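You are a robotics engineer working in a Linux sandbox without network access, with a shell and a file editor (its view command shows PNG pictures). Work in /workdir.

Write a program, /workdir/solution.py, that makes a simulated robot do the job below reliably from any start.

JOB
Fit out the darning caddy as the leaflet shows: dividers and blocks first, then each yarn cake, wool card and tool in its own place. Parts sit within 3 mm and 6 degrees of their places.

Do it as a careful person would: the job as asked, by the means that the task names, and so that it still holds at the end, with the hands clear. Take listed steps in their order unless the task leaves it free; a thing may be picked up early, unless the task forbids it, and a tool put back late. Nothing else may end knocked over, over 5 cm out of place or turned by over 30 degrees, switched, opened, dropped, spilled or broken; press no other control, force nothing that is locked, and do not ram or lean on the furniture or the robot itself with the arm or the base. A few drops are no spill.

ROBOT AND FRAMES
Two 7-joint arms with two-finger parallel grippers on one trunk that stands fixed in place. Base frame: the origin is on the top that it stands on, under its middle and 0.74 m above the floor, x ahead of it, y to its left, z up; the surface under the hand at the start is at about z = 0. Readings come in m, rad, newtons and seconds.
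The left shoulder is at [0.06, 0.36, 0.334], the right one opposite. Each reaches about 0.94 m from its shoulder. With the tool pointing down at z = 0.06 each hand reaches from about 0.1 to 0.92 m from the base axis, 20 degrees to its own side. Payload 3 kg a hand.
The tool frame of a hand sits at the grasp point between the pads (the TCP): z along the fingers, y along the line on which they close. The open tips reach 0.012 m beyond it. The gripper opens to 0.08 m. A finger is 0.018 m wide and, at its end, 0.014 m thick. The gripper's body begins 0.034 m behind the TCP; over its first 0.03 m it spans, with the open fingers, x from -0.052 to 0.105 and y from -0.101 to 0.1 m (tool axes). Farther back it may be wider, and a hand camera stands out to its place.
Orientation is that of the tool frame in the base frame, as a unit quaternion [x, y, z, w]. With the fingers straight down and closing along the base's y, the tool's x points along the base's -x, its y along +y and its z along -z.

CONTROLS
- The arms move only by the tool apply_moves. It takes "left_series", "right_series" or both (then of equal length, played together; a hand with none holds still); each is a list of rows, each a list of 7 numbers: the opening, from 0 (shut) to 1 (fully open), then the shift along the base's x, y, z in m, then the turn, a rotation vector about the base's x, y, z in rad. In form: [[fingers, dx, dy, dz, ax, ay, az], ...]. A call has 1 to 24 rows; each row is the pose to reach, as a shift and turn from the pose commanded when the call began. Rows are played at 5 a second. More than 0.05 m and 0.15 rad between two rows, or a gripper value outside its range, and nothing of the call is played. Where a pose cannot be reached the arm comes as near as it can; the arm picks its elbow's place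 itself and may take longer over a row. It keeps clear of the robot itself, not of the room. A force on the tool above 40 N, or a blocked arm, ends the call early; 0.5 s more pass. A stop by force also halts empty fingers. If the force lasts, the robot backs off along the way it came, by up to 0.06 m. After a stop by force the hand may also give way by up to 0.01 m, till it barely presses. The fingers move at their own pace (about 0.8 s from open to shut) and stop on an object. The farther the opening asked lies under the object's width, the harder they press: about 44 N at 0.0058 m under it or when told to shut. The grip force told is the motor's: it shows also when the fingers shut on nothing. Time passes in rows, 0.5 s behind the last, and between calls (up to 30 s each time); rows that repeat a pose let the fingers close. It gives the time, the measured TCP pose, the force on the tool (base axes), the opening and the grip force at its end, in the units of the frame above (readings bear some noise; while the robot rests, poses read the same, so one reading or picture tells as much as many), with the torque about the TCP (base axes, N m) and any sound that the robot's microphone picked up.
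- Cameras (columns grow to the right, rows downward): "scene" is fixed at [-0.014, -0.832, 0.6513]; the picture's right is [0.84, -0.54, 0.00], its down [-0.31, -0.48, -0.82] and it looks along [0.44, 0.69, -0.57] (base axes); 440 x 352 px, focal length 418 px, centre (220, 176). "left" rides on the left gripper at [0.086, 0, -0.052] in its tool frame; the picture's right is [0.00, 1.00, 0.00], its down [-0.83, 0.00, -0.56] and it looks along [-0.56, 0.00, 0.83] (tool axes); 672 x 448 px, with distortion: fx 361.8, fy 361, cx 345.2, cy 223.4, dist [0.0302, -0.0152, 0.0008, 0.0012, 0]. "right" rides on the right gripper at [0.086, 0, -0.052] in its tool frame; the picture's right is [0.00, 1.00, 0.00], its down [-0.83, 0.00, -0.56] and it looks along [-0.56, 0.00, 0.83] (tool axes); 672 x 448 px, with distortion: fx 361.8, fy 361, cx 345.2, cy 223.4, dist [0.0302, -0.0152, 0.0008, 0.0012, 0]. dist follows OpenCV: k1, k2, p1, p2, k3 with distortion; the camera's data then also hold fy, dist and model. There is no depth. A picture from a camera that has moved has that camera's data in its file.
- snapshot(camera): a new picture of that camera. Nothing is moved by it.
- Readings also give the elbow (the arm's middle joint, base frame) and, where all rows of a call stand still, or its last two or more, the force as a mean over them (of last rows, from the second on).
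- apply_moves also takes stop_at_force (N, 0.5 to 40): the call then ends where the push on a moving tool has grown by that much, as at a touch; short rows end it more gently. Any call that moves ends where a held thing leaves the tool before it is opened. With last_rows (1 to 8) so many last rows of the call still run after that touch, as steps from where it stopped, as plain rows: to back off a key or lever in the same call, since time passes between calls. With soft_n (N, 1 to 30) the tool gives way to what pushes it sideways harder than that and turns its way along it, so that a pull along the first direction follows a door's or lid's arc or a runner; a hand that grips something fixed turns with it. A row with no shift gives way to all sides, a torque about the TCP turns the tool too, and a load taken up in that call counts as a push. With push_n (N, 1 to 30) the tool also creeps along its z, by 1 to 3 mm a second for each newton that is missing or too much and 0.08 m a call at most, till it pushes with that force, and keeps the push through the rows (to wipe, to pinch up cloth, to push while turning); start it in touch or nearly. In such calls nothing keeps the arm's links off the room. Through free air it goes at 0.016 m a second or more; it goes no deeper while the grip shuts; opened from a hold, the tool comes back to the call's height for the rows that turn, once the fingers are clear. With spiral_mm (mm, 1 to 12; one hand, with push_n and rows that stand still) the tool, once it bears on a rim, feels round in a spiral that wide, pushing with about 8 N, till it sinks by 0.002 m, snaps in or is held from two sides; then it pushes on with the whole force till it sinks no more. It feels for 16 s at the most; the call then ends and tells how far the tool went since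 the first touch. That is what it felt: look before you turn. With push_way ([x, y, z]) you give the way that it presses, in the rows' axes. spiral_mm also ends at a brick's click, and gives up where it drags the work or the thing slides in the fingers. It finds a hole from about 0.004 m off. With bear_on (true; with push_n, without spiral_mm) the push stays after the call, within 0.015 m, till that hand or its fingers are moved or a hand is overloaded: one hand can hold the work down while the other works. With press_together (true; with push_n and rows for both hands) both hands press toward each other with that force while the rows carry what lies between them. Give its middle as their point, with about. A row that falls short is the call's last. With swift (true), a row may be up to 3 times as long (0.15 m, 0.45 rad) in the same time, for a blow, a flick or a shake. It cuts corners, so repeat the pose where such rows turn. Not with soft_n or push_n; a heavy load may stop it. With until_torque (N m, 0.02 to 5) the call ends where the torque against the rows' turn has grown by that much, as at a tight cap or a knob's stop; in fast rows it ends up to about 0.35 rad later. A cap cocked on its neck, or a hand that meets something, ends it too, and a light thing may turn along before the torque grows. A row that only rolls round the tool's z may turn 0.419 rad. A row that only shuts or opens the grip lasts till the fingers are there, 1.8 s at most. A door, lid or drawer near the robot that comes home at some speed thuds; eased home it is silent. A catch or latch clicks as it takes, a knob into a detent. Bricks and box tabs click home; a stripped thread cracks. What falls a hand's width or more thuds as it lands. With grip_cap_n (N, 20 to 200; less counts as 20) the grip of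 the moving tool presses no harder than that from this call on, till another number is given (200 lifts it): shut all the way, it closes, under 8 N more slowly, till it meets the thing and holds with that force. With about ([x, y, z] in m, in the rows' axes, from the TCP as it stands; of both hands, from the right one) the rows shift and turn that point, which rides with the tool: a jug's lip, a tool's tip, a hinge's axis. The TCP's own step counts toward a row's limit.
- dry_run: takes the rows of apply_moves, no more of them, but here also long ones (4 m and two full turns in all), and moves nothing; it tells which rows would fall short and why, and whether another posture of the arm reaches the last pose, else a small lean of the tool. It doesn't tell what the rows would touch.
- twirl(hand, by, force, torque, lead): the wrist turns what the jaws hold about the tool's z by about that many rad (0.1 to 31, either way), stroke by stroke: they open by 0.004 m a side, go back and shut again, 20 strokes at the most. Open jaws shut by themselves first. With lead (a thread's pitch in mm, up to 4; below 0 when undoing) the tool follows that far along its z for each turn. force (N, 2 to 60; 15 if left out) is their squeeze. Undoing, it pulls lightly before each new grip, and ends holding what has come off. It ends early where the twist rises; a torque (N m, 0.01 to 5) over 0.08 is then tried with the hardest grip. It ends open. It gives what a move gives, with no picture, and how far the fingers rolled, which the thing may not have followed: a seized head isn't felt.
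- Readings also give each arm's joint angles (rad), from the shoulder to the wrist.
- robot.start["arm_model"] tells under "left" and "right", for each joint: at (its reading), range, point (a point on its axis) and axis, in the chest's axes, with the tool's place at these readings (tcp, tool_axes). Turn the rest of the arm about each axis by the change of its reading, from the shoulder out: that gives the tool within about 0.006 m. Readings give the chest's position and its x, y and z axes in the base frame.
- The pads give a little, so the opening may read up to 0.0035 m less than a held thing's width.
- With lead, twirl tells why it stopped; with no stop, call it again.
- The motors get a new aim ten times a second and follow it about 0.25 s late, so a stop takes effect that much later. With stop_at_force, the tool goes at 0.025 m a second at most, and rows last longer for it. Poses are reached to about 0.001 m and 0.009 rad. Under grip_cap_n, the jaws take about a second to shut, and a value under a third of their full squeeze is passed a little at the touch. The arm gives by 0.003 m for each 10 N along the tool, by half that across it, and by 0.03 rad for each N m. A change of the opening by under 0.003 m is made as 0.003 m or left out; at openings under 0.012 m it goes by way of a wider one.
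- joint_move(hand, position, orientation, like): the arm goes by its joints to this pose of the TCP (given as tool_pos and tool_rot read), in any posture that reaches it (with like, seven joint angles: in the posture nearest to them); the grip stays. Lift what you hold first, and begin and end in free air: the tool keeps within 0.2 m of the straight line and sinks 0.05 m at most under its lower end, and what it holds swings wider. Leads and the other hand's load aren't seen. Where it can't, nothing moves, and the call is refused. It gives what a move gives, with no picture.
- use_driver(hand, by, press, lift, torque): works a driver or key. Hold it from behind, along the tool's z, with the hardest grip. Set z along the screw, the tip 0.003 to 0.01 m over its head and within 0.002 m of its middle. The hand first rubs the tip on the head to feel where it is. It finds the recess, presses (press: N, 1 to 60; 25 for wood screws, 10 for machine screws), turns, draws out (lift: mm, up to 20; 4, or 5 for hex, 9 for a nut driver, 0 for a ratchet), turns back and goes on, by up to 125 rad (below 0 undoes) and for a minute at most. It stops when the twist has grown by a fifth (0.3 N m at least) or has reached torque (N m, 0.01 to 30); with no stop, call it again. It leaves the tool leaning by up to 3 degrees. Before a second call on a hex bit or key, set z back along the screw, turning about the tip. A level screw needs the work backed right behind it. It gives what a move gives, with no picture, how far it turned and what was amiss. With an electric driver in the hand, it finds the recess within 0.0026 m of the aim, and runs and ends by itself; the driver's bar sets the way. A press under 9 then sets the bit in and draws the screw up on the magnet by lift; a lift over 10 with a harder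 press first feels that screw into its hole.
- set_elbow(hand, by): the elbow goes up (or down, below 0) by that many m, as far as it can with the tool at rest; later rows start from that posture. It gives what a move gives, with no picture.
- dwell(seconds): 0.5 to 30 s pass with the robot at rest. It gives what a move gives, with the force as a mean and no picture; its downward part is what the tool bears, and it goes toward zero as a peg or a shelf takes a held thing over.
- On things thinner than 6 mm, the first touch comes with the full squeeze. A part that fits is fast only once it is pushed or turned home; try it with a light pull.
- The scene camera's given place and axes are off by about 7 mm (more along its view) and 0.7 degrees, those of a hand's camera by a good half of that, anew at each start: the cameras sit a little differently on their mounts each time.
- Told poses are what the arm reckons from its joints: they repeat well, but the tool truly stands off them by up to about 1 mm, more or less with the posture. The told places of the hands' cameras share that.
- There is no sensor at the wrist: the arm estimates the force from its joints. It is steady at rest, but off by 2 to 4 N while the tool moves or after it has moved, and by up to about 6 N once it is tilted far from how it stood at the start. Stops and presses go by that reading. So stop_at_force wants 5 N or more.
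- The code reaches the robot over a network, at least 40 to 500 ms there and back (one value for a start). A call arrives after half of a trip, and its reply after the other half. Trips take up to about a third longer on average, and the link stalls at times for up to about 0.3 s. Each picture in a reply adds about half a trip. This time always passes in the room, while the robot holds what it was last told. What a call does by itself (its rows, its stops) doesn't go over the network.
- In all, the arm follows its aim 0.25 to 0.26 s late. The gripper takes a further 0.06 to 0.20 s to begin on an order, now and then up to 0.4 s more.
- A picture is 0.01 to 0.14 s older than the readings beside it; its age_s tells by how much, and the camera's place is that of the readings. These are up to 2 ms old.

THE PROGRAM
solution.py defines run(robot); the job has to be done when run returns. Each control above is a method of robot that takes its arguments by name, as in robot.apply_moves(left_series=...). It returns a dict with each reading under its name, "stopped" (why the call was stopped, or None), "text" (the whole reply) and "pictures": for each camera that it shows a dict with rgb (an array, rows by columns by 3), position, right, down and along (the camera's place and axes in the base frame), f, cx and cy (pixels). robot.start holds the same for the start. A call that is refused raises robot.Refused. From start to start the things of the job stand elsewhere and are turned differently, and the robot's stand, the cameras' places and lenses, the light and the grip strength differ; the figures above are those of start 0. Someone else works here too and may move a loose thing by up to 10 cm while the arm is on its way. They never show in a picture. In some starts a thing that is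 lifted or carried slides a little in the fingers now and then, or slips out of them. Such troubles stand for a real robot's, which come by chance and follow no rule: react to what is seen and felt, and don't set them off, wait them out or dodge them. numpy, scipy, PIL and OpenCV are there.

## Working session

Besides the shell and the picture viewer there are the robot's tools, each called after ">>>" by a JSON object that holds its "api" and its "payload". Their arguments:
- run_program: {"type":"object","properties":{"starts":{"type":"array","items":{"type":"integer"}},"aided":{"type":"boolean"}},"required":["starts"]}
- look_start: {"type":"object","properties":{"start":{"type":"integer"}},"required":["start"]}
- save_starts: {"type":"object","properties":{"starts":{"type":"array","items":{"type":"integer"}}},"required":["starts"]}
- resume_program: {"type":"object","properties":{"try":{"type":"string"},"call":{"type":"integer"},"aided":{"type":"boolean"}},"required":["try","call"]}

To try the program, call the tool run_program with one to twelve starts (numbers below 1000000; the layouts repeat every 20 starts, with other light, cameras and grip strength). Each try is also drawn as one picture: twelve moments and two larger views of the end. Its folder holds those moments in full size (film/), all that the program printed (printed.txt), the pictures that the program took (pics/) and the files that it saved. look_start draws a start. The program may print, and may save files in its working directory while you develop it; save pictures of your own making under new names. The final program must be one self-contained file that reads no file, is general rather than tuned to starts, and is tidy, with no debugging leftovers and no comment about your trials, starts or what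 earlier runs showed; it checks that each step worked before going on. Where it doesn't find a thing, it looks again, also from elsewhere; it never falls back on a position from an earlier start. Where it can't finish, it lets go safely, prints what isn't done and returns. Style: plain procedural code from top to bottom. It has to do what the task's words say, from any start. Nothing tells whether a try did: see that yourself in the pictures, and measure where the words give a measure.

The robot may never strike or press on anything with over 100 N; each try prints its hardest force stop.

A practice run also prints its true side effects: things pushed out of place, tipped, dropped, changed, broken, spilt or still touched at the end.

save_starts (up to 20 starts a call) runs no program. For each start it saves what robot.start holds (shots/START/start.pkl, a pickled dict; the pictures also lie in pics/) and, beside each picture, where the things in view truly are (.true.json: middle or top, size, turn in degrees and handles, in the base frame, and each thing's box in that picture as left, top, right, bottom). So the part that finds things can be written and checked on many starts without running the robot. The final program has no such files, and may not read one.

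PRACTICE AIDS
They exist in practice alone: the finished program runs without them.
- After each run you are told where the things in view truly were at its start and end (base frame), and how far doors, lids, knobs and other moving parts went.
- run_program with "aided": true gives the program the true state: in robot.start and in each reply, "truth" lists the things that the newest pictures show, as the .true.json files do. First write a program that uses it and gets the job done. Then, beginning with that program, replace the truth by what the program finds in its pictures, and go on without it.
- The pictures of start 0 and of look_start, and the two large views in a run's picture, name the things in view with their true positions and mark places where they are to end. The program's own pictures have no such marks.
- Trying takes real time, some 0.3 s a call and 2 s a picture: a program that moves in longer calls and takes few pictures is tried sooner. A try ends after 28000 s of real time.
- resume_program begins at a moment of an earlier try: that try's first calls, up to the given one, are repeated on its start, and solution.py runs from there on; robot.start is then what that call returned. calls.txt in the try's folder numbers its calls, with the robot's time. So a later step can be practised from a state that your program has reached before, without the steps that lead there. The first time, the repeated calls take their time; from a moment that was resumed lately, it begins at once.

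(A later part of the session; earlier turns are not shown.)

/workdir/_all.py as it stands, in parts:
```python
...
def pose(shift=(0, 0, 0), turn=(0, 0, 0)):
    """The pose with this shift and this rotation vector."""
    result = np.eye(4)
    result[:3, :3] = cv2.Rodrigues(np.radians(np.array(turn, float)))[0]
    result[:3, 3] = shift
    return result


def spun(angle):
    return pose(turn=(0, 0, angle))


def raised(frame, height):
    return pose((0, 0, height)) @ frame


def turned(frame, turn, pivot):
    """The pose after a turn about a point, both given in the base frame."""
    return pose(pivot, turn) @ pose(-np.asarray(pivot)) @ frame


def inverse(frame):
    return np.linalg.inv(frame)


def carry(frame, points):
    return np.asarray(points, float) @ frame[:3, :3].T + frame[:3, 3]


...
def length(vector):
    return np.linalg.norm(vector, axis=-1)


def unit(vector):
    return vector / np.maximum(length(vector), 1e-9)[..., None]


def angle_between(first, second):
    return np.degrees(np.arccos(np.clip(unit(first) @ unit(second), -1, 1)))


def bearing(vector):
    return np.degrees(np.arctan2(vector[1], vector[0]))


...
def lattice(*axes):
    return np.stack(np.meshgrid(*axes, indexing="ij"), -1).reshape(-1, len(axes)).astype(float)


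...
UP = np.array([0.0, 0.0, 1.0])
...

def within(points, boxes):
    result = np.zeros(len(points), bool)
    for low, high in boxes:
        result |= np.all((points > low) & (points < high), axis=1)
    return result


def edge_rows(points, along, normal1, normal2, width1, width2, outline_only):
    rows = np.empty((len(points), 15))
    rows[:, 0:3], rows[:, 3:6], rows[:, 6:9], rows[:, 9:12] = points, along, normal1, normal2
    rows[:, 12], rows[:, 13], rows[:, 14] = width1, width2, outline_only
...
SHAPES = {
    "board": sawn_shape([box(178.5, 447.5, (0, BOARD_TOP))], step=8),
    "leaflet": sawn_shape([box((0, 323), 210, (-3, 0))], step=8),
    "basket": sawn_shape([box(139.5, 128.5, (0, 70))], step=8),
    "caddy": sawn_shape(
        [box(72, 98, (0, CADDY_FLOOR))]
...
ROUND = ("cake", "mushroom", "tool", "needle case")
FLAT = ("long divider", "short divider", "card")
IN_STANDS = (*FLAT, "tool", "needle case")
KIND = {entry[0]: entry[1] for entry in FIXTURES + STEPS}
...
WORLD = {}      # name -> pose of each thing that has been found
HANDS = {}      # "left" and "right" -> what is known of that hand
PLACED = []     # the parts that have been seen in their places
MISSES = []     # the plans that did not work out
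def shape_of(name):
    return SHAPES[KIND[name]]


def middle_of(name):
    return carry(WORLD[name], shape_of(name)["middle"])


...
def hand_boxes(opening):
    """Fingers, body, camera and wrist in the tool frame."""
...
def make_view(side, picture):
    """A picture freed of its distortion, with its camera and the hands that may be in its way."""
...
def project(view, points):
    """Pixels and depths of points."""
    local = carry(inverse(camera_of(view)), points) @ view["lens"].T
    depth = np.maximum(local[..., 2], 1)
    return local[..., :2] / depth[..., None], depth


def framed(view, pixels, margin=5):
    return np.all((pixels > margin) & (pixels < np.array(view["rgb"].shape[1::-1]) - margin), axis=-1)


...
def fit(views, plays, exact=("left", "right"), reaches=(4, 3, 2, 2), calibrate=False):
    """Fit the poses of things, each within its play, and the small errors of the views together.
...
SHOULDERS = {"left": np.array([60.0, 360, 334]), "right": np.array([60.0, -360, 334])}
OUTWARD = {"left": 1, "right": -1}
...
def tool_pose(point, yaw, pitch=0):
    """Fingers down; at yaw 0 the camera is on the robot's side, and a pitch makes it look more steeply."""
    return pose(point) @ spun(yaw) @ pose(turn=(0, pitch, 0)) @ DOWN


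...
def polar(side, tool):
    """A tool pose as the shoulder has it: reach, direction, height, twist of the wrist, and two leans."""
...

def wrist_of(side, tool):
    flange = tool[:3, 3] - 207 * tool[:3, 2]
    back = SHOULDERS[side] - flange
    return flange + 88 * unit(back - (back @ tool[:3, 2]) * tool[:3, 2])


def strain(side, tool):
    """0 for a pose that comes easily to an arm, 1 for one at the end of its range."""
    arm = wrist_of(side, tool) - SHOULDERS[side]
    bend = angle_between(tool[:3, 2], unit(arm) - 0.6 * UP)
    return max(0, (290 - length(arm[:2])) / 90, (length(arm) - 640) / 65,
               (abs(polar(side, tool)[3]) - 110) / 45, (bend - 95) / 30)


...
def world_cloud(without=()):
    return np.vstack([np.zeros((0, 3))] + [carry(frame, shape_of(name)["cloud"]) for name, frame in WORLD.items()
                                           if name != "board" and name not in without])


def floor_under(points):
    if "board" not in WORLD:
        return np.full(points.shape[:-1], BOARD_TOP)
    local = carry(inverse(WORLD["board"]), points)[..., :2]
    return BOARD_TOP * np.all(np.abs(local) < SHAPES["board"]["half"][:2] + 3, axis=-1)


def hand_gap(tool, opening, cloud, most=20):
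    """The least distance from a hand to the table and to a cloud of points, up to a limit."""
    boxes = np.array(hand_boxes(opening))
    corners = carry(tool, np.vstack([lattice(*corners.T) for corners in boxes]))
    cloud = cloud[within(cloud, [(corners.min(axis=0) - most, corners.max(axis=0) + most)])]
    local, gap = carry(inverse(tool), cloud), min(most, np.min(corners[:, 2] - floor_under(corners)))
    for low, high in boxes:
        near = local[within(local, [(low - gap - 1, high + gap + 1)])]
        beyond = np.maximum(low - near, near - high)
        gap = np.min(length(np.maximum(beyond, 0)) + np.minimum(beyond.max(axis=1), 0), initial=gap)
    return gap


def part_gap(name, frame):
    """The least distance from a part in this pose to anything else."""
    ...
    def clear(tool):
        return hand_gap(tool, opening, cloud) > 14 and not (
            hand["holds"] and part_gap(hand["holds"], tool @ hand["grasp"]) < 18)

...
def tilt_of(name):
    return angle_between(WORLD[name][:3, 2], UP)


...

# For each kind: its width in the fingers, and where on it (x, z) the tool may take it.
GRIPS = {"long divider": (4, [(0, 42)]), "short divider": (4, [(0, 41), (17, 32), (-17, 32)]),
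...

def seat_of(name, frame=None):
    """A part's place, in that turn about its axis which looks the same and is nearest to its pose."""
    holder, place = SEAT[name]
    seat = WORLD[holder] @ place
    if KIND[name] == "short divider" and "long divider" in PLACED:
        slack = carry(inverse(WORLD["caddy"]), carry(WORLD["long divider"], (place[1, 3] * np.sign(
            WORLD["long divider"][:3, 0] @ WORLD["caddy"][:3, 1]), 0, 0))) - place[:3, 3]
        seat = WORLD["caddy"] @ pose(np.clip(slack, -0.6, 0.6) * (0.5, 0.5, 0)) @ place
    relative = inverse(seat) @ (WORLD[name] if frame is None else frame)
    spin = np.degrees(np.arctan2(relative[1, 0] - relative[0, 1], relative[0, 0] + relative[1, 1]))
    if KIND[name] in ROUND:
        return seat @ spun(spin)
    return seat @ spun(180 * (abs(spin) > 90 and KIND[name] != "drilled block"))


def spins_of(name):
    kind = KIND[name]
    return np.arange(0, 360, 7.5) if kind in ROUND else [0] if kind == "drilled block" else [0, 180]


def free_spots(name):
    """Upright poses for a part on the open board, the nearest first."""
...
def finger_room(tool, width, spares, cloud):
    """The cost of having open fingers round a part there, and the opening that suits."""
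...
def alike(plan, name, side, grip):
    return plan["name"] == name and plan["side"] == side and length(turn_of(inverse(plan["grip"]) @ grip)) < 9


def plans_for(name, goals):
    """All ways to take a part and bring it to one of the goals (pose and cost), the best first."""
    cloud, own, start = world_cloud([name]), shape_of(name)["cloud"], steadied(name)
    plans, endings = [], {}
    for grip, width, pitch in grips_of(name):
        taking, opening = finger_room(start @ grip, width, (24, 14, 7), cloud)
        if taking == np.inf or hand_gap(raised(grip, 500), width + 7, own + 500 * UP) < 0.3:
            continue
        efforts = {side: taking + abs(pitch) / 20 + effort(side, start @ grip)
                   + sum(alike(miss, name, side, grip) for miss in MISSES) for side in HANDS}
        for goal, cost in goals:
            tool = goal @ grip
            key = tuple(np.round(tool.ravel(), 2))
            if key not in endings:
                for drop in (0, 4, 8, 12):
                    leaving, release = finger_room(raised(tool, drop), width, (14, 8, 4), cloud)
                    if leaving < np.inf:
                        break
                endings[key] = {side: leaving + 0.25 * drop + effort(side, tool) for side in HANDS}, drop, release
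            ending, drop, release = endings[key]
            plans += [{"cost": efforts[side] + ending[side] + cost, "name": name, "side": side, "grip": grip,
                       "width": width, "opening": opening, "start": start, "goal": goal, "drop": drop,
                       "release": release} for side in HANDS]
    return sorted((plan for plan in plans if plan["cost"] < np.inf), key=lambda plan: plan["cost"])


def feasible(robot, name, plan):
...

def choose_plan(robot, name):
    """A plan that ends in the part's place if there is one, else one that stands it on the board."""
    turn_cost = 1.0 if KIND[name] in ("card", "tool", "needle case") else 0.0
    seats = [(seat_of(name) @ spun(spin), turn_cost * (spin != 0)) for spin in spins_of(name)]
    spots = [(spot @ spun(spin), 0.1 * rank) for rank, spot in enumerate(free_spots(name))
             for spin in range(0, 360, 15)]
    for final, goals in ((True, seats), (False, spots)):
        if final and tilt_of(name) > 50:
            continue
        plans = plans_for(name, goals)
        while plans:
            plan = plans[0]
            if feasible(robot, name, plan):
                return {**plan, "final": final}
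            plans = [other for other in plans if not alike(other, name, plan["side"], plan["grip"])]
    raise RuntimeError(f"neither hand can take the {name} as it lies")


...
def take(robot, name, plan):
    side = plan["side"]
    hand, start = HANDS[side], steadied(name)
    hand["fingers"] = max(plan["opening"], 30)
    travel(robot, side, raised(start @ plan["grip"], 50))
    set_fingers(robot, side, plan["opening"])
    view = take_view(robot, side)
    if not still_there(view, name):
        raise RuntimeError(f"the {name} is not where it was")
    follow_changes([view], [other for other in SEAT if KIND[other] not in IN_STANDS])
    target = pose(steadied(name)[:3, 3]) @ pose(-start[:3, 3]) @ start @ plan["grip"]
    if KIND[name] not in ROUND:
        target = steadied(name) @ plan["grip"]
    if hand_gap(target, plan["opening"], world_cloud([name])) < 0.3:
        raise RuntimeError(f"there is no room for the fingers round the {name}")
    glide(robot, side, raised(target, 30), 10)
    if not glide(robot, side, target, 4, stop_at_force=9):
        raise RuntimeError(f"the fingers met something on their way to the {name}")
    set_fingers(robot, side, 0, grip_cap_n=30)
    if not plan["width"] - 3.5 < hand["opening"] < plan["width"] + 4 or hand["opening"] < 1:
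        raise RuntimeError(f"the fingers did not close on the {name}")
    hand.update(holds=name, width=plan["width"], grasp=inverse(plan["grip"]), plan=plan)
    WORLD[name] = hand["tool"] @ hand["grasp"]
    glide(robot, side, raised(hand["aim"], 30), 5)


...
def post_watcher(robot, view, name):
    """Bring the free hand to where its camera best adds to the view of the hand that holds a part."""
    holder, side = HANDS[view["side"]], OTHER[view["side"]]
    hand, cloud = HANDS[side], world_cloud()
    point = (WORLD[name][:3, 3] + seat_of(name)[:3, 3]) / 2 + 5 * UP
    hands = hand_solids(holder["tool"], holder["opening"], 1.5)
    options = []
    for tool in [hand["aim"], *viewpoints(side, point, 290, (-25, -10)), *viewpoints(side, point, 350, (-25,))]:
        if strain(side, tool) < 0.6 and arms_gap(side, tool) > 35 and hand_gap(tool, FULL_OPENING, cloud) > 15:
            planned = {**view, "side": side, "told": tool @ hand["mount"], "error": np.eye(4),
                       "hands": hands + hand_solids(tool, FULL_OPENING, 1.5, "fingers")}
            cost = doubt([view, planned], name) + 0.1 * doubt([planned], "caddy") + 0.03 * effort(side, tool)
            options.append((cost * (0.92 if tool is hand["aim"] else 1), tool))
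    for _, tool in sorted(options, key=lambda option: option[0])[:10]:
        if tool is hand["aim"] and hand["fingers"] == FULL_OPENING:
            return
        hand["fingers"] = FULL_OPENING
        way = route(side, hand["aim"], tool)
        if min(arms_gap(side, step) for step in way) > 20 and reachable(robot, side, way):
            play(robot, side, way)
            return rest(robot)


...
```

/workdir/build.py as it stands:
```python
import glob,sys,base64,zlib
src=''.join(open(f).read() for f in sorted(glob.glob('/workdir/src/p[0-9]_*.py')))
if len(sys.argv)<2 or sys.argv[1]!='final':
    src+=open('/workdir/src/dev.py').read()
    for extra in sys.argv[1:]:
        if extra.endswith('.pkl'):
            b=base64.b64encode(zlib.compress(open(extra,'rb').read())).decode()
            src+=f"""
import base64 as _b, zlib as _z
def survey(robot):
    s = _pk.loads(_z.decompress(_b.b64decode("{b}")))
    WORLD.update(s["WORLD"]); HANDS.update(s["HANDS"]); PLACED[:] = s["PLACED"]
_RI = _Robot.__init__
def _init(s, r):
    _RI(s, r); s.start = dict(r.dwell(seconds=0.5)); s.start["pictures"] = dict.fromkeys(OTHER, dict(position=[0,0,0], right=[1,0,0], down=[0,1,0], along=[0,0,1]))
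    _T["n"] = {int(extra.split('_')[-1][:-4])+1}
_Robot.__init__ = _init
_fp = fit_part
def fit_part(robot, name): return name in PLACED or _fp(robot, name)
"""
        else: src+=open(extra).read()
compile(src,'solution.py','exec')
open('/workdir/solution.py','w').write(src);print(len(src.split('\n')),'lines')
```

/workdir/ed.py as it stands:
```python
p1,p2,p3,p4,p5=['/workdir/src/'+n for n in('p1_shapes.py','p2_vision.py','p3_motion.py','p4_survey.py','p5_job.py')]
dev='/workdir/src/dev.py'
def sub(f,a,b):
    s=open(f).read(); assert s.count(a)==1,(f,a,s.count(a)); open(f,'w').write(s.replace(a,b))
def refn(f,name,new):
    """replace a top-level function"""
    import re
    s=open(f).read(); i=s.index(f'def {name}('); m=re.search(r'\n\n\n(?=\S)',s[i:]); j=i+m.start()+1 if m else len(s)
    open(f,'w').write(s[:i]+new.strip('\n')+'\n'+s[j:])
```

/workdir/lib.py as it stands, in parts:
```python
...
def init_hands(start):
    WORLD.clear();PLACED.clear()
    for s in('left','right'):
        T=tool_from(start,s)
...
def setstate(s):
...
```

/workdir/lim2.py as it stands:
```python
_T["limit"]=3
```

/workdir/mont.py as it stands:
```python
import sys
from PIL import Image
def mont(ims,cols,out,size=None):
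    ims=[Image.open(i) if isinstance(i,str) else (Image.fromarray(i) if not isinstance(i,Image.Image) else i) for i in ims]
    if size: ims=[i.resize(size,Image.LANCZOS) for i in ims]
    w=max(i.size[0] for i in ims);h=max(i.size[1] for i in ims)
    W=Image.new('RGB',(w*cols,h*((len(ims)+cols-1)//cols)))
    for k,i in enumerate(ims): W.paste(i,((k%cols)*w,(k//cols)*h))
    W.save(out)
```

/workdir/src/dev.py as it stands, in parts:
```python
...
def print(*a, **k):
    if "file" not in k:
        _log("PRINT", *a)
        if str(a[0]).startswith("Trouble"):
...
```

```bash
cd /workdir && grep -v "  reply" runs/017_start17/trace.txt | cut -c1-360 | sed 's/left hand would fall short/LS/;s/(1 is at the shoulder)//'
```

```text
[142 268s] L 0 LS: row 5, 6, 7, 8, 9, 10, 11, 12, 13, 14, 15, 16, 17, 18 (row 5: joint 2, 4 at its end ; short by 0.017 m and 0.105 rad; another posture of the arm reaches the last pose)
[142 268s] L -10 LS: row 5, 6, 7, 8, 9, 10, 11, 12, 13, 14, 15, 16, 17, 18 (row 5: joint 2, 4 at its end ; short by 0.014 m and 0.087 rad; no clear posture reaches the last pose from here; it does with the tool turned by [0.0, 0.262, -0.052] rad about the base axes)
[142 268s] L 10 LS: row 5, 6, 7, 8, 9, 10, 11, 12, 13, 14, 15, 16, 17, 18 (row 5: the arm would meet the robot's body; short by 0.022 m and 0.14 rad; another posture of the arm reaches the last pose)
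[142 268s] L -20 LS: row 6, 7, 8, 9, 10, 11, 12, 13, 14, 15, 16, 17, 18 (row 6: joint 2, 4 at its end ; short by 0.051 m and 0.314 rad; no clear posture reaches the last pose from here; it does with the tool turned by [0.0, 0.244, -0.087] rad about the base axes)
[142 268s] L 20 LS: row 5, 6, 7, 8, 9, 10, 11, 12, 13, 14, 15, 16, 17, 18 (row 5: the arm would meet the robot's body; short by 0.016 m and 0.105 rad; another posture of the arm reaches the last pose)
[142 268s] L -30 LS: row 8, 9, 10, 11, 14, 15, 16, 17, 18 (row 8: joint 2, 4 at its end ; short by 0.019 m and 0.0 rad; another posture of the arm reaches the last pose)
[142 268s] L 30 LS: row 5, 6, 7, 8, 9, 10, 11, 12, 13, 14, 15, 16, 17, 18 (row 5: the arm would meet the robot's body; short by 0.008 m and 0.052 rad; another posture of the arm reaches the last pose)
[142 268s] L0 250 330 LS: row 5, 6, 7, 8, 9, 10, 11, 12, 13, 14, 15, 16, 17, 18 (row 5: the arm would meet the robot's body; short by 0.037 m and 0.192 rad; another posture of the arm reaches the la
[142 268s] L0 290 330 LS: row 6, 7, 8, 9, 10, 11, 12, 13, 14, 15, 16, 17, 18 (row 6: the arm would meet the robot's body; short by 0.056 m and 0.314 rad; another posture of the arm reaches the last 
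[142 268s] L0 330 330 
[142 268s] L0 250 360 LS: row 5, 6, 7, 8, 9, 10, 11, 12, 13, 14, 15, 16, 17, 18 (row 5: the arm would meet the robot's body; short by 0.036 m and 0.209 rad; another posture of the arm reaches the la
[142 268s] L0 290 360 LS: row 6, 7, 8, 9, 10, 11, 12, 13, 14, 15, 16, 17, 18 (row 6: the arm would meet the robot's body; short by 0.054 m and 0.332 rad; another posture of the arm reaches the last 
[142 268s] L0 330 360 
[142 268s] L0 250 390 LS: row 5, 6, 7, 8, 9, 10, 11, 12, 13, 14, 15, 16, 17, 18 (row 5: the arm would meet the robot's body; short by 0.033 m and 0.192 rad; another posture of the arm reaches the la
[142 268s] L0 290 390 LS: row 6, 7, 8, 9, 10, 11, 12, 13, 14, 15, 16, 17, 18 (row 6: the arm would meet the robot's body; short by 0.049 m and 0.314 rad; another posture of the arm reaches the last 
[142 268s] L0 330 390 
[142 268s] L0 250 410 LS: row 5, 6, 7, 8, 9, 10, 11, 12, 13, 14, 15, 16, 17, 18 (row 5: joint 2, 4 at its end ; short by 0.018 m and 0.105 rad; another posture of the arm reach
[142 268s] L0 290 410 LS: row 6, 7, 8, 9, 10, 11, 12, 13, 14, 15, 16, 17, 18 (row 6: joint 2, 4 at its end ; short by 0.025 m and 0.157 rad; another posture of the arm reaches 
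[142 268s] L0 330 410 
[143 272s] R 0 right hand would fall short: row 6, 7, 8, 9, 10, 11, 12, 13, 14, 15, 16, 17, 18 (row 6: the arm would meet the other arm; short by 0.073 m and 0.087 rad; no clear posture reaches the last pose from here; it does with the tool turned by [0.524, 0.0, 0.0] rad about the base axes)
[143 272s] R -10 right hand would fall short: row 6, 7, 8, 9, 10, 11, 12, 13, 14, 15, 16, 17, 18 (row 6: the arm would meet the other arm; short by 0.057 m and 0.07 rad; no clear posture reaches the last pose from here; it does with the tool turned by [0.367, 0.367, 0.07] rad about the base axes)
[143 272s] R 10 right hand would fall short: row 6, 7, 8, 9, 10, 11, 12, 13, 14, 15, 16, 17, 18 (row 6: the arm would meet the other arm; short by 0.079 m and 0.087 rad; no clear posture reaches the last pose from here)
[143 272s] R -20 right hand would fall short: row 6, 7, 8, 9, 10, 11, 12, 13, 14, 15, 16, 17, 18 (row 6: the arm would meet the other arm; short by 0.026 m and 0.035 rad; no clear posture reaches the last pose from here; it does with the tool turned by [0.192, 0.175, 0.07] rad about the base axes)
[143 272s] R 20 right hand would fall short: row 6, 7, 8, 9, 10, 11, 12, 13, 14, 15, 16, 17, 18 (row 6: the arm is stretched; short by 0.172 m and 0.192 rad; no clear posture reaches the last pose from here)
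[143 272s] R -30 right hand would fall short: row 9, 10, 11, 12, 13, 14, 15 (row 9: the arm would meet the robot's body; short by 0.018 m and 0.0 rad; another posture of the arm reaches the last pose)
[143 272s] R 30 right hand would fall short: row 5, 6, 7, 8, 9, 10, 11, 12, 13, 14, 15, 16, 17, 18 (row 5: the arm is stretched; short by 0.032 m and 0.035 rad; no clear posture reaches the last pose from here)
[143 272s] PRINT Not done: right short divider, slotted block, drilled block, teal cake, red cake, yellow cake, mushroom, green card, pink card, blue card, latch hook, crochet hook, loom pick, needle case.
[143 272s] END cpu 1.931749106
```

```bash
cd /workdir && python3 - <<'E'
from ed import *
s=open(p5).read()
i=s.index('# For each kind: its width in the fingers'); j=s.index('def seat_of')
s=s[:i]+'''# The ways to take each kind: the width in the fingers, the spot on the part (x, z), and the hand's yaw.
GRIPS = {"long divider": [(4, 0, 42, 0), (40, 0, 45, 90)],
         "short divider": [(4, 0, 41, 0), (4, 17, 32, 0), (4, -17, 32, 0), (25, 0, 45, 90)],
         "slotted block": [(54, 0, 44, 0), (58, 0, 44, 90)], "drilled block": [(54, 0, 44, 0), (58, 0, 44, 90)],
         "cake": [(49, 0, 44.5, 0)], "mushroom": [(19, 0, 66, 0)], "card": [(3, 0, 64, 0)],
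         "tool": [(12, 0, 57, 0)], "needle case": [(16, 0, 65, 0)]}
LYING_SPOTS = {"cake": (30, 36), "mushroom": (62, 72), "tool": (50,), "needle case": (60,)}


def steadied(name):
    """The pose for which a grip is chosen: upright if the part nearly is, a round one with its y level."""
    frame = WORLD[name]
    if tilt_of(name) < 6:
        hold = GRIPS[KIND[name]][0][2] * UP
        return pose(carry(frame, hold) - hold) @ spun(bearing(frame[:3, 0]))
    if KIND[name] in ROUND:
        return frame @ spun(bearing(frame[2, :2]))
    return frame


def spin_between(frame, other):
    """The turn about its own z that brings a pose nearest to another."""
    relative = inverse(frame) @ other
    return np.degrees(np.arctan2(relative[1, 0] - relative[0, 1], relative[0, 0] + relative[1, 1]))


def off_floor(tool):
    """A tool pose, raised as far as its finger tips need."""
    tips = carry(tool, lattice((-9, 9), (-25, 25), [12]))
    return raised(tool, max(0, 2.5 + np.max(floor_under(tips) - tips[:, 2])))


def grips_of(name):
    """Tool poses in the frame of a part, each with the width that the fingers meet and its cost."""
    kind, start = KIND[name], steadied(name)
    if kind in ROUND and tilt_of(name) > 50:
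        return [(inverse(start) @ off_floor(start @ tool_pose(z * UP, yaw, pitch)), GRIPS[kind][0][0], abs(pitch) / 40)
                for z, yaw, pitch in itertools.product(LYING_SPOTS[kind], (0, 180), range(-80, 81, 5))]
    turns = np.arange(0, 360, 7.5 if kind in ROUND else 180)
    return [(tool_pose((x, 0, z), yaw + turn, pitch), width, abs(pitch) / 20 + (kind in FLAT and yaw == 90))
            for (width, x, z, yaw), turn, pitch in itertools.product(GRIPS[kind], turns, range(-40, 41, 10))]


'''+s[j:]
open(p5,'w').write(s)
sub(p5,'''    relative = inverse(seat) @ (WORLD[name] if frame is None else frame)
    spin = np.degrees(np.arctan2(relative[1, 0] - relative[0, 1], relative[0, 0] + relative[1, 1]))
''','''    spin = spin_between(seat, WORLD[name] if frame is None else frame)
''')
refn(p5,'effort','''
def effort(side, tool, cloud):
    """The cost of bringing a hand to a pose; endless if the arm cannot, or if its wrist comes too low."""
    load, wrist = strain(side, tool), wrist_of(side, tool)
    if load > 1.1 or wrist[2] < 100 or (wrist[2] < 220 and length(cloud - wrist).min() < 85):
        return np.inf
    crossing = max(0, -OUTWARD[side] * tool[1, 3]) / 250
    return max(1.5 * load, 9 * load - 4.5) + crossing + abs(polar(side, tool)[3]) / 400
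''')
refn(p5,'plans_for','''
def plans_for(name, goals, drops):
    """All ways to take a part and let it go over one of the goals (pose and cost), the best first."""
    cloud, own, start = world_cloud([name]), shape_of(name)["cloud"], steadied(name)
    plans, endings = [], {}
    for grip, width, grip_cost in grips_of(name):
        taking, opening = finger_room(start @ grip, width, (24, 14, 7), cloud)
        if taking == np.inf or hand_gap(raised(grip, 500), width + 7, own + 500 * UP) < 0.3:
            continue
        efforts = {side: taking + grip_cost + effort(side, start @ grip, cloud)
                   + sum(alike(miss, name, side, grip) for miss in MISSES) for side in HANDS}
        for goal, cost in goals if min(efforts.values()) < np.inf else []:
            tool = goal @ grip
            key = tuple(np.round(tool.ravel(), 2))
            if key not in endings:
                for drop in drops:
                    leaving, release = finger_room(raised(tool, drop), width, (14, 8, 4), cloud)
                    if leaving < np.inf:
                        break
                endings[key] = {side: leaving + drop / 4 + effort(side, tool, cloud) for side in HANDS}, drop, release
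            ending, drop, release = endings[key]
            plans += [{"cost": efforts[side] + ending[side] + cost, "name": name, "side": side, "grip": grip,
                       "width": width, "opening": opening, "start": start, "goal": goal, "drop": drop,
                       "release": release} for side in HANDS]
    return sorted((plan for plan in plans if plan["cost"] < np.inf), key=lambda plan: plan["cost"])
''')
sub(p5,'''        if final and tilt_of(name) > 50:
            continue
        plans = plans_for(name, goals)
''','''        plans = plans_for(name, goals, (0, 4, 8, 12) if final else (0,))
''')
sub(p5,'''    target = pose(steadied(name)[:3, 3]) @ pose(-start[:3, 3]) @ start @ plan["grip"]
    if KIND[name] not in ROUND:
        target = steadied(name) @ plan["grip"]
''','''    target = steadied(name) @ spun(spin_between(steadied(name), start) * (KIND[name] in ROUND)) @ plan["grip"]
''')
sub(p5,'0.03 * effort(side, tool)','0.03 * effort(side, tool, cloud)')
refn(p3,'wrist_of','''
def wrist_of(side, tool):
    """The wrist lies behind the hand and off its axis, on the side that faces the shoulder's foot."""
    flange = tool[:3, 3] - 207 * tool[:3, 2]
    back = (SHOULDERS[side] - flange) * (1, 1, 0)
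    return flange + 88 * unit(back - (back @ tool[:3, 2]) * tool[:3, 2])
''')
E
cat > t3.py <<'E'
from lib import *
def top(name,n=4):
    t=time.time()
    turn_cost = 1.0 if KIND[name] in ("card", "tool", "needle case") else 0.0
    seats = [(seat_of(name) @ spun(spin), turn_cost * (spin != 0)) for spin in spins_of(name)]
    spots = [(spot @ spun(spin), 0.1 * rank) for rank, spot in enumerate(free_spots(name)) for spin in range(0, 360, 15)]
    for final,goals in ((True,seats),(False,spots)):
        plans=plans_for(name,goals,(0,4,8,12) if final else (0,)); print(name,final,len(plans),round(time.time()-t,1))
        for _ in range(n):
            if not plans: break
            p=plans[0]; print('  ',p['side'],round(p['cost'],1),p['width'],p['opening'],p['release'],p['drop'],p['grip'][:3,3],round(angle_between(p['grip'][:3,2],-UP)),polar(p['side'],p['start']@p['grip']).round(),polar(p['side'],p['goal']@p['grip']).round(),p['goal'][:3,3].round())
            plans=[o for o in plans if not alike(o,name,p['side'],p['grip'])]
        if final and plans: break
if __name__=='__main__':
    setstate(pickle.load(open('runs/016_start8/state_374.pkl','rb'))); top('mushroom')
    setstate(pickle.load(open('runs/016_start17/state_137.pkl','rb'))); top('right short divider')
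    WORLD['long divider']=pose((328,410,13),(0,0,-90));WORLD['left short divider']=pose((289,410,13),(0,0,-90));PLACED.clear(); top('long divider')
E
python3 t3.py
```

```text
mushroom True 86 51.4
   right 3.1 19 43.0 33.0 0 [ 6.68 -0.   70.39] 55 [ 410.  -17.   17. -117.   -0.   49.] [498.  59.  86. -74.  -0. -55.] [323.  70.  16.]
   right 3.3 19 43.0 33.0 0 [ 6.59 -0.   70.41] 80 [410. -17.  17.  63.   0. -24.] [502.  59.  86.  60.   0.  80.] [323.  70.  16.]
   right 5.9 19 43.0 33.0 8 [ 6.98 -0.   70.32] 65 [ 410.  -17.   17. -117.   -0.   39.] [499.  59.  86. -82.  -0. -65.] [323.  70.  16.]
mushroom False 146 73.5
   right 2.8 19 43.0 33.0 0 [ 6.68 -0.   70.39] 55 [ 410.  -17.   17. -117.   -0.   49.] [457.   2.  79.  13.  -0. -55.] [ 520. -336.    9.]
   right 3.9 19 43.0 33.0 0 [ 4.31  0.   60.96] 80 [408. -16.  17.  61.   0. -24.] [ 192.    6.   70. -126.   -0.   80.] [ 250. -336.    9.]
right short divider True 28 1.4
   right 4.0 4 28.0 18.0 0 [-17.   0.  32.] 10 [776.  76.  46. -30.  -0. -10.] [518.  60.  50.  75.   0. -10.] [304.  88.  18.]
   right 4.3 4 28.0 18.0 0 [-17.   0.  32.] 20 [776.  76.  46. -30.  -0. -20.] [518.  60.  50.  75.   0. -20.] [304.  88.  18.]
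   right 5.0 4 28.0 18.0 0 [-17.   0.  32.] 30 [776.  76.  46. -30.  -0. -30.] [518.  60.  50.  75.   0. -30.] [304.  88.  18.]
   right 5.5 4 28.0 18.0 0 [-17.   0.  32.] 0 [776.  76.  46. -30.   0.   0.] [518.  60.  50.  75.   0.  -0.] [304.  88.  18.]
long divider True 19 0.2
   left 2.8 40 64.0 54.0 0 [ 0.  0. 45.] 20 [273.  11.  58.  34.   0.  20.] [344. -45.  63.  90.  -0.  20.] [304. 118.  18.]
   left 4.2 4 18.0 18.0 0 [ 0.  0. 42.] 40 [273.  11.  55. 124.   0.  40.] [344. -45.  60.  -0.  -0.  40.] [304. 118.  18.]
   left 4.3 40 64.0 54.0 0 [ 0.  0. 45.] 10 [273.  11.  58.  34.  -0.  10.] [344. -45.  63.  90.  -0.  10.] [304. 118.  18.]
   right 4.7 4 28.0 18.0 0 [ 0.  0. 42.] 20 [815.  71.  55. -26.  -0. -20.] [537.  63.  60. -18.   0. -20.] [304. 118.  18.]
```

```bash
cd /workdir && cat > t4.py <<'E'
from lib import *
setstate(pickle.load(open('runs/016_start17/state_137.pkl','rb')))
name='right short divider'
cloud, own, start = world_cloud([name]), shape_of(name)["cloud"], steadied(name)
for grip,width,c in grips_of(name)[-18:]:
    t=start@grip
    if strain('left',t)>1.6: continue
    print(t[:3,2], t[:3,0], finger_room(t, width, (24, 14, 7), cloud), round(strain('left',t),2), wrist_of('left',t)-SHOULDERS['left'], polar('left',t),hand_gap(raised(grip, 500), width + 7, own + 500 * UP))
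    for sp in (0,180):
        e=seat_of(name)@spun(sp)@grip; print('    ',e[:3,2],finger_room(e,width,(14,8,4),cloud),round(strain('left',e),2),polar('left',e))
E
python3 t4.py
```

```text
[-0.64 -0.   -0.77] [ 0.77  0.   -0.64] (inf, None) 0.87 [257.91  32.58 -60.81] [ 197.07   14.3    59.06 -148.93   -0.    -40.  ] 0.1334542564712251
     [-0.   -0.64 -0.76] (inf, None) 1.02 [365.62 -48.14  63.01   3.41  -0.23 -40.12]
     [-0.    0.64 -0.77] (np.float64(0.7455567684800202), 39.0) 1.48 [ 365.62  -48.14   63.01 -176.74    0.23  -39.88]
[-0.5  -0.   -0.87] [ 0.87  0.01 -0.5 ] (np.float64(0.0), 49.0) 0.87 [219.64  32.77 -52.41] [ 197.07   14.3    59.06 -148.93   -0.    -30.  ] 0.2320508075688963
     [-0.   -0.5  -0.86] (inf, None) 0.86 [365.62 -48.14  63.01   3.39  -0.22 -30.12]
     [-0.    0.5  -0.87] (np.float64(0.031773267713537945), 39.0) 1.48 [ 365.62  -48.14   63.01 -176.72    0.22  -29.88]
[-0.34 -0.   -0.94] [ 0.94  0.01 -0.34] (np.float64(0.0), 49.0) 1.18 [180.67  31.95 -50.87] [ 197.07   14.3    59.06 -148.93   -0.    -20.  ] 1.4113490251373264
     [-0.   -0.34 -0.94] (np.float64(0.0), 39.0) 0.66 [365.62 -48.14  63.01   3.37  -0.21 -20.12]
     [-0.    0.34 -0.94] (np.float64(0.0), 39.0) 1.48 [ 365.62  -48.14   63.01 -176.71    0.21  -19.88]
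[-0.34 -0.   -0.94] [-0.94 -0.01  0.34] (np.float64(0.0), 49.0) 1.18 [180.67  31.95 -50.87] [197.07  14.3   59.06  31.07  -0.    20.  ] 1.4113490251372696
     [-0.   -0.34 -0.94] (np.float64(0.0), 39.0) 1.48 [ 365.62  -48.14   63.01 -176.63    0.21   20.12]
     [-0.    0.34 -0.94] (np.float64(0.0), 39.0) 0 [365.62 -48.14  63.01   3.29  -0.21  19.88]
[-0.5  -0.   -0.87] [-0.87 -0.01  0.5 ] (np.float64(0.0), 49.0) 0.75 [219.64  32.77 -52.41] [197.07  14.3   59.06  31.07  -0.    30.  ] 0.23205080756883945
     [-0.   -0.5  -0.86] (np.float64(0.15372823433653515), 39.0) 1.48 [ 365.62  -48.14   63.01 -176.61    0.22   30.12]
     [-0.    0.5  -0.87] (np.float64(0.0), 39.0) 0 [365.62 -48.14  63.01   3.28  -0.22  29.88]
[-0.64 -0.   -0.77] [-0.77 -0.    0.64] (np.float64(0.0), 49.0) 0.33 [257.91  32.58 -60.81] [197.07  14.3   59.06  31.07  -0.    40.  ] 0.1334542564712251
     [-0.   -0.64 -0.76] (inf, None) 1.48 [ 365.62  -48.14   63.01 -176.59    0.23   40.12]
     [-0.    0.64 -0.77] (np.float64(0.0), 39.0) 0 [365.62 -48.14  63.01   3.26  -0.23  39.88]
```

```bash
cd /workdir && python3 - <<'E'
from ed import *
sub(p5,'(40, 0, 45, 90)','(40, 0, 47, 90)'); sub(p5,'(25, 0, 45, 90)','(25, 0, 47, 90)')
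refn(p3,'hand_gap','''
def hand_gap(tool, opening, cloud, most=20):
    """The least distance from a hand to the table and to a cloud of points, up to a limit."""
    boxes = np.array(hand_boxes(opening))
    corners = carry(tool, boxes[:, lattice(*[(0, 1)] * 3).astype(int), (0, 1, 2)])
    gap = min(most, np.min(corners[..., 2] - floor_under(corners)))
    spans = np.stack([corners.min(axis=1) - most, corners.max(axis=1) + most], axis=1)
    cloud = cloud[within(cloud, [(spans.min(axis=(0, 1)), spans.max(axis=(0, 1)))])]
    for (low, high), span in zip(boxes, spans):
        near = carry(inverse(tool), cloud[within(cloud, [span])])
        beyond = np.maximum(low - near, near - high)
        gap = np.min(length(np.maximum(beyond, 0)) + np.minimum(beyond.max(axis=1), 0), initial=gap)
    return gap
''')
refn(p1,'within','''
def within(points, boxes):
    result = np.zeros(len(points), bool)
    for low, high in boxes:
        inside = np.flatnonzero((points[:, 2] > low[2]) & (points[:, 2] < high[2]))
        for axis in (1, 0):
            inside = inside[(points[inside, axis] > low[axis]) & (points[inside, axis] < high[axis])]
        result[inside] = True
    return result
''')
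sub(p5,'''                for drop in drops:
                    leaving, release = finger_room(raised(tool, drop), width, (14, 8, 4), cloud)
                    if leaving < np.inf:
                        break
                endings[key] = {side: leaving + drop / 4 + effort(side, tool, cloud) for side in HANDS}, drop, release
''','''                endings[key] = ending_at(tool, width, drops, cloud)
''')
sub(p5,'''def plans_for(''','''def ending_at(tool, width, drops, cloud):
    """What it costs each hand to let go in a pose, how far above it that has to be, and the opening."""
    efforts = {side: effort(side, tool, cloud) for side in HANDS}
    for drop in drops if min(efforts.values()) < np.inf else []:
        cost, release = finger_room(raised(tool, drop), width, (14, 8, 4), cloud)
        if cost < np.inf:
            return {side: efforts[side] + cost + drop / 4 for side in HANDS}, drop, release
    return dict.fromkeys(HANDS, np.inf), None, None


def plans_for(''')
refn(p5,'choose_plan','''
def choose_plan(robot, name):
    """A plan that ends in the part's place if there is one, else one that stands it on the board."""
    stands_alone = KIND[name] not in IN_STANDS
    seats = [(seat_of(name) @ spun(spin), (spin != 0) * (not stands_alone and "divider" not in name))
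             for spin in spins_of(name) if not stands_alone or tilt_of(name) < 50]
    spots = [(spot @ spun(spin), 0.1 * rank) for rank, spot in enumerate(free_spots(name))
             for spin in range(0, 360, 15) if stands_alone]
    for final, goals in ((True, seats), (False, spots)):
        plans = plans_for(name, goals, (0, 4, 8, 12) if final else (0,))
        while plans:
            plan = plans[0]
            if feasible(robot, name, plan):
                return {**plan, "final": final}
            plans = [other for other in plans if not alike(other, name, plan["side"], plan["grip"])]
    raise RuntimeError(f"neither hand can take the {name} as it lies")
''')
E
python3 -m cProfile -s tottime t3.py | head -40 | cut -c1-170
```

```text
mushroom True 86 16.4
   right 3.1 19 43.0 33.0 0 [ 6.68 -0.   70.39] 55 [ 410.  -17.   17. -117.   -0.   49.] [498.  59.  86. -74.  -0. -55.] [323.  70.  16.]
   right 3.3 19 43.0 33.0 0 [ 6.59 -0.   70.41] 80 [410. -17.  17.  63.   0. -24.] [502.  59.  86.  60.   0.  80.] [323.  70.  16.]
   right 5.9 19 43.0 33.0 8 [ 6.98 -0.   70.32] 65 [ 410.  -17.   17. -117.   -0.   39.] [499.  59.  86. -82.  -0. -65.] [323.  70.  16.]
mushroom False 146 27.2
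   right 2.8 19 43.0 33.0 0 [ 6.68 -0.   70.39] 55 [ 410.  -17.   17. -117.   -0.   49.] [457.   2.  79.  13.  -0. -55.] [ 520. -336.    9.]
   right 3.9 19 43.0 33.0 0 [ 4.31  0.   60.96] 80 [408. -16.  17.  61.   0. -24.] [ 192.    6.   70. -126.   -0.   80.] [ 250. -336.    9.]
right short divider True 35 0.9
   left 3.6 25 49.0 39.0 0 [ 0.  0. 47.] 40 [197.  14.  61.  31.  -0.  40.] [366. -48.  65.   3.  -0.  40.] [304.  88.  18.]
   right 4.0 4 28.0 18.0 0 [-17.   0.  32.] 10 [776.  76.  46. -30.  -0. -10.] [518.  60.  50.  75.   0. -10.] [304.  88.  18.]
   right 4.3 4 28.0 18.0 0 [-17.   0.  32.] 20 [776.  76.  46. -30.  -0. -20.] [518.  60.  50.  75.   0. -20.] [304.  88.  18.]
   left 4.9 25 49.0 39.0 0 [ 0.  0. 47.] 30 [197.  14.  61.  31.  -0.  30.] [366. -48.  65.   3.  -0.  30.] [304.  88.  18.]
long divider True 26 0.2
   left 2.8 40 64.0 54.0 0 [ 0.  0. 47.] 30 [273.  11.  60.  34.  -0.  30.] [344. -45.  65.  90.  -0.  30.] [304. 118.  18.]
   left 2.8 40 64.0 54.0 0 [ 0.  0. 47.] 20 [273.  11.  60.  34.   0.  20.] [344. -45.  65.  90.  -0.  20.] [304. 118.  18.]
   left 3.4 40 64.0 54.0 0 [ 0.  0. 47.] 40 [273.  11.  60.  34.   0.  40.] [344. -45.  65.  90.  -0.  40.] [304. 118.  18.]
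   left 4.2 4 18.0 18.0 0 [ 0.  0. 42.] 40 [273.  11.  55. 124.   0.  40.] [344. -45.  60.  -0.  -0.  40.] [304. 118.  18.]
         17349246 function calls (17332409 primitive calls) in 31.701 seconds

   Ordered by: internal time

   ncalls  tottime  percall  cumtime  percall filename:lineno(function)
   219358    9.740    0.000   11.828    0.000 _all.py:97(within)
   609666    4.299    0.000    4.299    0.000 {method 'reduce' of 'numpy.ufunc' objects}
    11498    4.157    0.000   21.241    0.002 _all.py:940(hand_gap)
   190256    1.618    0.000    4.322    0.000 _linalg.py:2623(norm)
     5794    1.371    0.000    6.663    0.001 _all.py:1276(effort)
   349742    0.868    0.000    0.868    0.000 {method 'nonzero' of 'numpy.ndarray' objects}
   161598    0.759    0.000    0.789    0.000 _all.py:42(carry)
   159044    0.733    0.000    1.607    0.000 _linalg.py:557(inv)
     8521    0.371    0.000    1.766    0.000 _all.py:891(polar)
   349742    0.357    0.000    1.924    0.000 numeric.py:680(flatnonzero)
    17509    0.278    0.000    0.543    0.000 numeric.py:2373(isclose)
   347978    0.243    0.000    0.243    0.000 {built-in method numpy.array}
    35884    0.231    0.000    0.311    0.000 _stride_tricks_impl.py:340(_broadcast_to)
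    11498    0.231    0.000    1.113    0.000 _all.py:289(hand_boxes)
   414018    0.230    0.000    0.438    0.000 numeric.py:1964(isscalar)
  1304427    0.209    0.000    0.301    0.000 {built-in method builtins.isinstance}
   349742    0.200    0.000    0.359    0.000 fromnumeric.py:1904(ravel)
   138006    0.190    0.000    0.768    0.000 _all.py:92(box)
```

```bash
cd /workdir && ls runs/009_start14 runs/009_start14/pics 2>/dev/null | head -20; ls shots | tr '\n' ' '
```

```text
runs/009_start14:
calls.txt
film
film.png
log.pkl
pics
printed.txt
solution.py

runs/009_start14/pics:
000_left.json
000_left.png
000_right.json
000_right.png
000_scene.json
000_scene.png
007_right.json
007_right.png
011_right.json
011_right.png
0 1 10 11 12 13 14 15 16 17 18 19 2 3 4 5 6 7 8 9 
```

```bash
cd /workdir && cat > t2.py <<'E'
from lib import *
import json
from PIL import Image
print([ (t['name'] if 'name' in t else t) for t in json.load(open(glob.glob('shots/14/pics/*scene.true.json')[0]))][:3] if 0 else '')
L=pickle.load(open('runs/009_start14/log.pkl','rb'));init_hands(L[-1][2])
tr=json.load(open(glob.glob('shots/14/pics/*scene.true.json')[0]))
tr=tr if isinstance(tr,list) else list(tr.values())[0]
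for t in tr:
    if 'cake' in str(t) or 'mush' in str(t): print(t)
E
python3 t2.py
```

```text
Traceback (most recent call last):
  File "/workdir/t2.py", line 8, in <module>
    for t in tr:
             ^^
TypeError: 'float' object is not iterable
```

```bash
cd /workdir && cat > t2.py <<'E'
from lib import *
import json
L=pickle.load(open('runs/009_start14/log.pkl','rb'));init_hands(L[-1][2])
tr=json.load(open(glob.glob('shots/14/pics/*scene.true.json')[0]))
for k,v in tr.items():
    if isinstance(v,list):
        for t in v:
            if 'cake' in str(t) or 'mush' in str(t): print(t)
V=[(n,make_view(h,s['pictures'][h])) for n,h,s in L if h]
print([n for n,v in V])
pickle.dump(V,open('/tmp/v14.pkl','wb'))
E
python3 t2.py | cut -c1-400
```

```text
{'name': 'yarn cake', 'centre': [0.56, 0.344, 0.024], 'size': [0.049, 0.049, 0.048], 'yaw': -93.0, 'tilt': 90, 'foot_top_z': [-0.005, 0.052], 'box': [77, 222, 111, 254]}
{'name': 'yarn cake', 'centre': [0.417, 0.415, 0.033], 'size': [0.049, 0.049, 0.048], 'yaw': -54.0, 'tilt': 0, 'foot_top_z': [0.009, 0.057], 'box': [108, 280, 140, 318]}
{'name': 'yarn cake', 'centre': [0.445, 0.212, 0.033], 'size': [0.049, 0.049, 0.048], 'yaw': 158.0, 'tilt': 0, 'foot_top_z': [0.009, 0.057], 'box': [171, 201, 196, 233]}
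{'name': 'small darning mushroom', 'centre': [0.365, -0.454, 0.044], 'size': [0.05, 0.05, 0.084], 'yaw': -50.0, 'tilt': 23, 'foot_top_z': [-0.008, 0.097], 'box': [341, 58, 362, 90]}
['survey', 'survey', 'survey', 'caddy', 'caddy', 'caddy', 'caddy', 'leaflet', 'survey', 'survey', 'survey', 'caddy', 'caddy', 'caddy', 'caddy']
```

```bash
cd /workdir && cat > t2.py <<'E'
from lib import *
L=pickle.load(open('runs/009_start14/log.pkl','rb'));init_hands(L[-1][2])
V=pickle.load(open('/tmp/v14.pkl','rb'));out=[]
for n,v in V:
    p,d=project(v,np.array([[560,344,24.]]))
    if framed(v,p,20).all() and d[0]>50:
        x,y=p[0].astype(int); r=int(362*55/d[0]); im=cv2.getRectSubPix(v['rgb'],(2*r,2*r),(float(x),float(y)))
        out.append(cv2.resize(np.clip(im,0,255).astype(np.uint8),(300,300),interpolation=cv2.INTER_CUBIC)[::-1,::-1].copy())
print(len(out)); mont(out[:8],4,'v/a.png',(300,300))
E
python3 t2.py | cut -c1-400
```

```text
6
```

View /workdir/v/a.png

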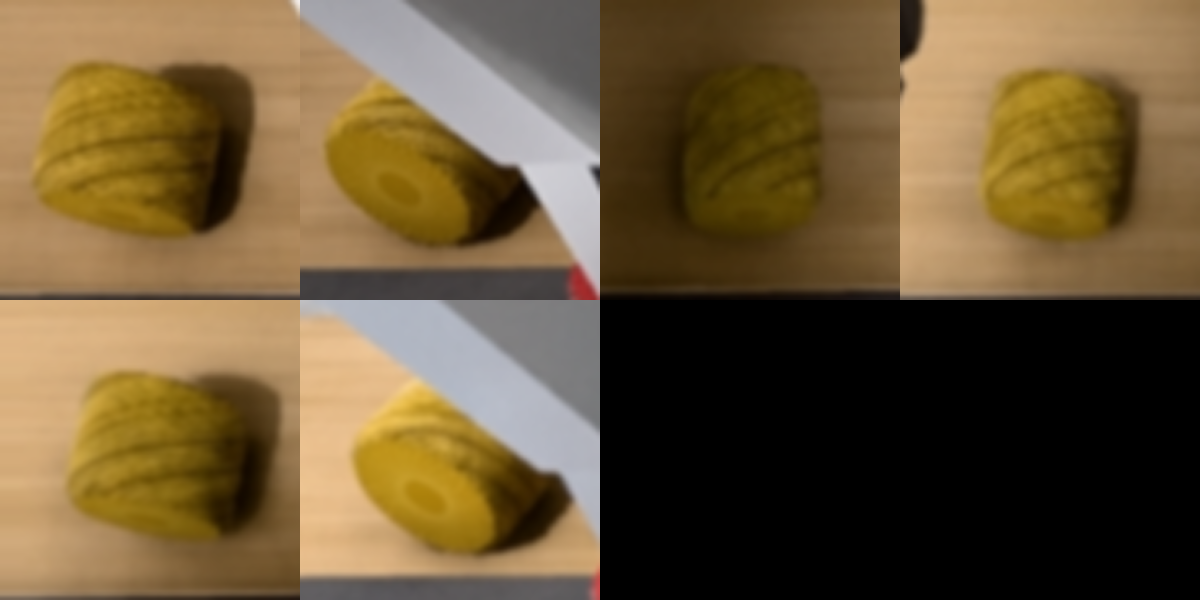

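```bash
cd /workdir && python3 - <<'E'
from ed import *
refn(p4,'ground','''
def ground(views, name):
    """Take a loose part that is nearly upright to be exactly so, and a lying cake to have tipped off the board."""
    frame, floor = WORLD[name], floor_under(WORLD[name][:3, 3])
    if tilt_of(name) < 7 and abs(frame[2, 3] - floor) < 5:
        WORLD[name] = pose((*middle_of(name)[:2], floor)) @ spun(bearing(frame[:3, 0]))
        fit(views, {name: (2, 2, 0.2, 0.2, 0.2, 3)})
    elif KIND[name] == "cake" and tilt_of(name) > 50 and "board" in WORLD:
        outward = (carry(inverse(WORLD["board"]), middle_of(name)) / SHAPES["board"]["half"])[:2] ** 5
        if frame[:2, 2] @ outward < 0:
            WORLD[name] = turned(frame, 180 * frame[:3, 0], middle_of(name))
''')
E
python3 build.py lim2.py
```

```text
1739 lines
```

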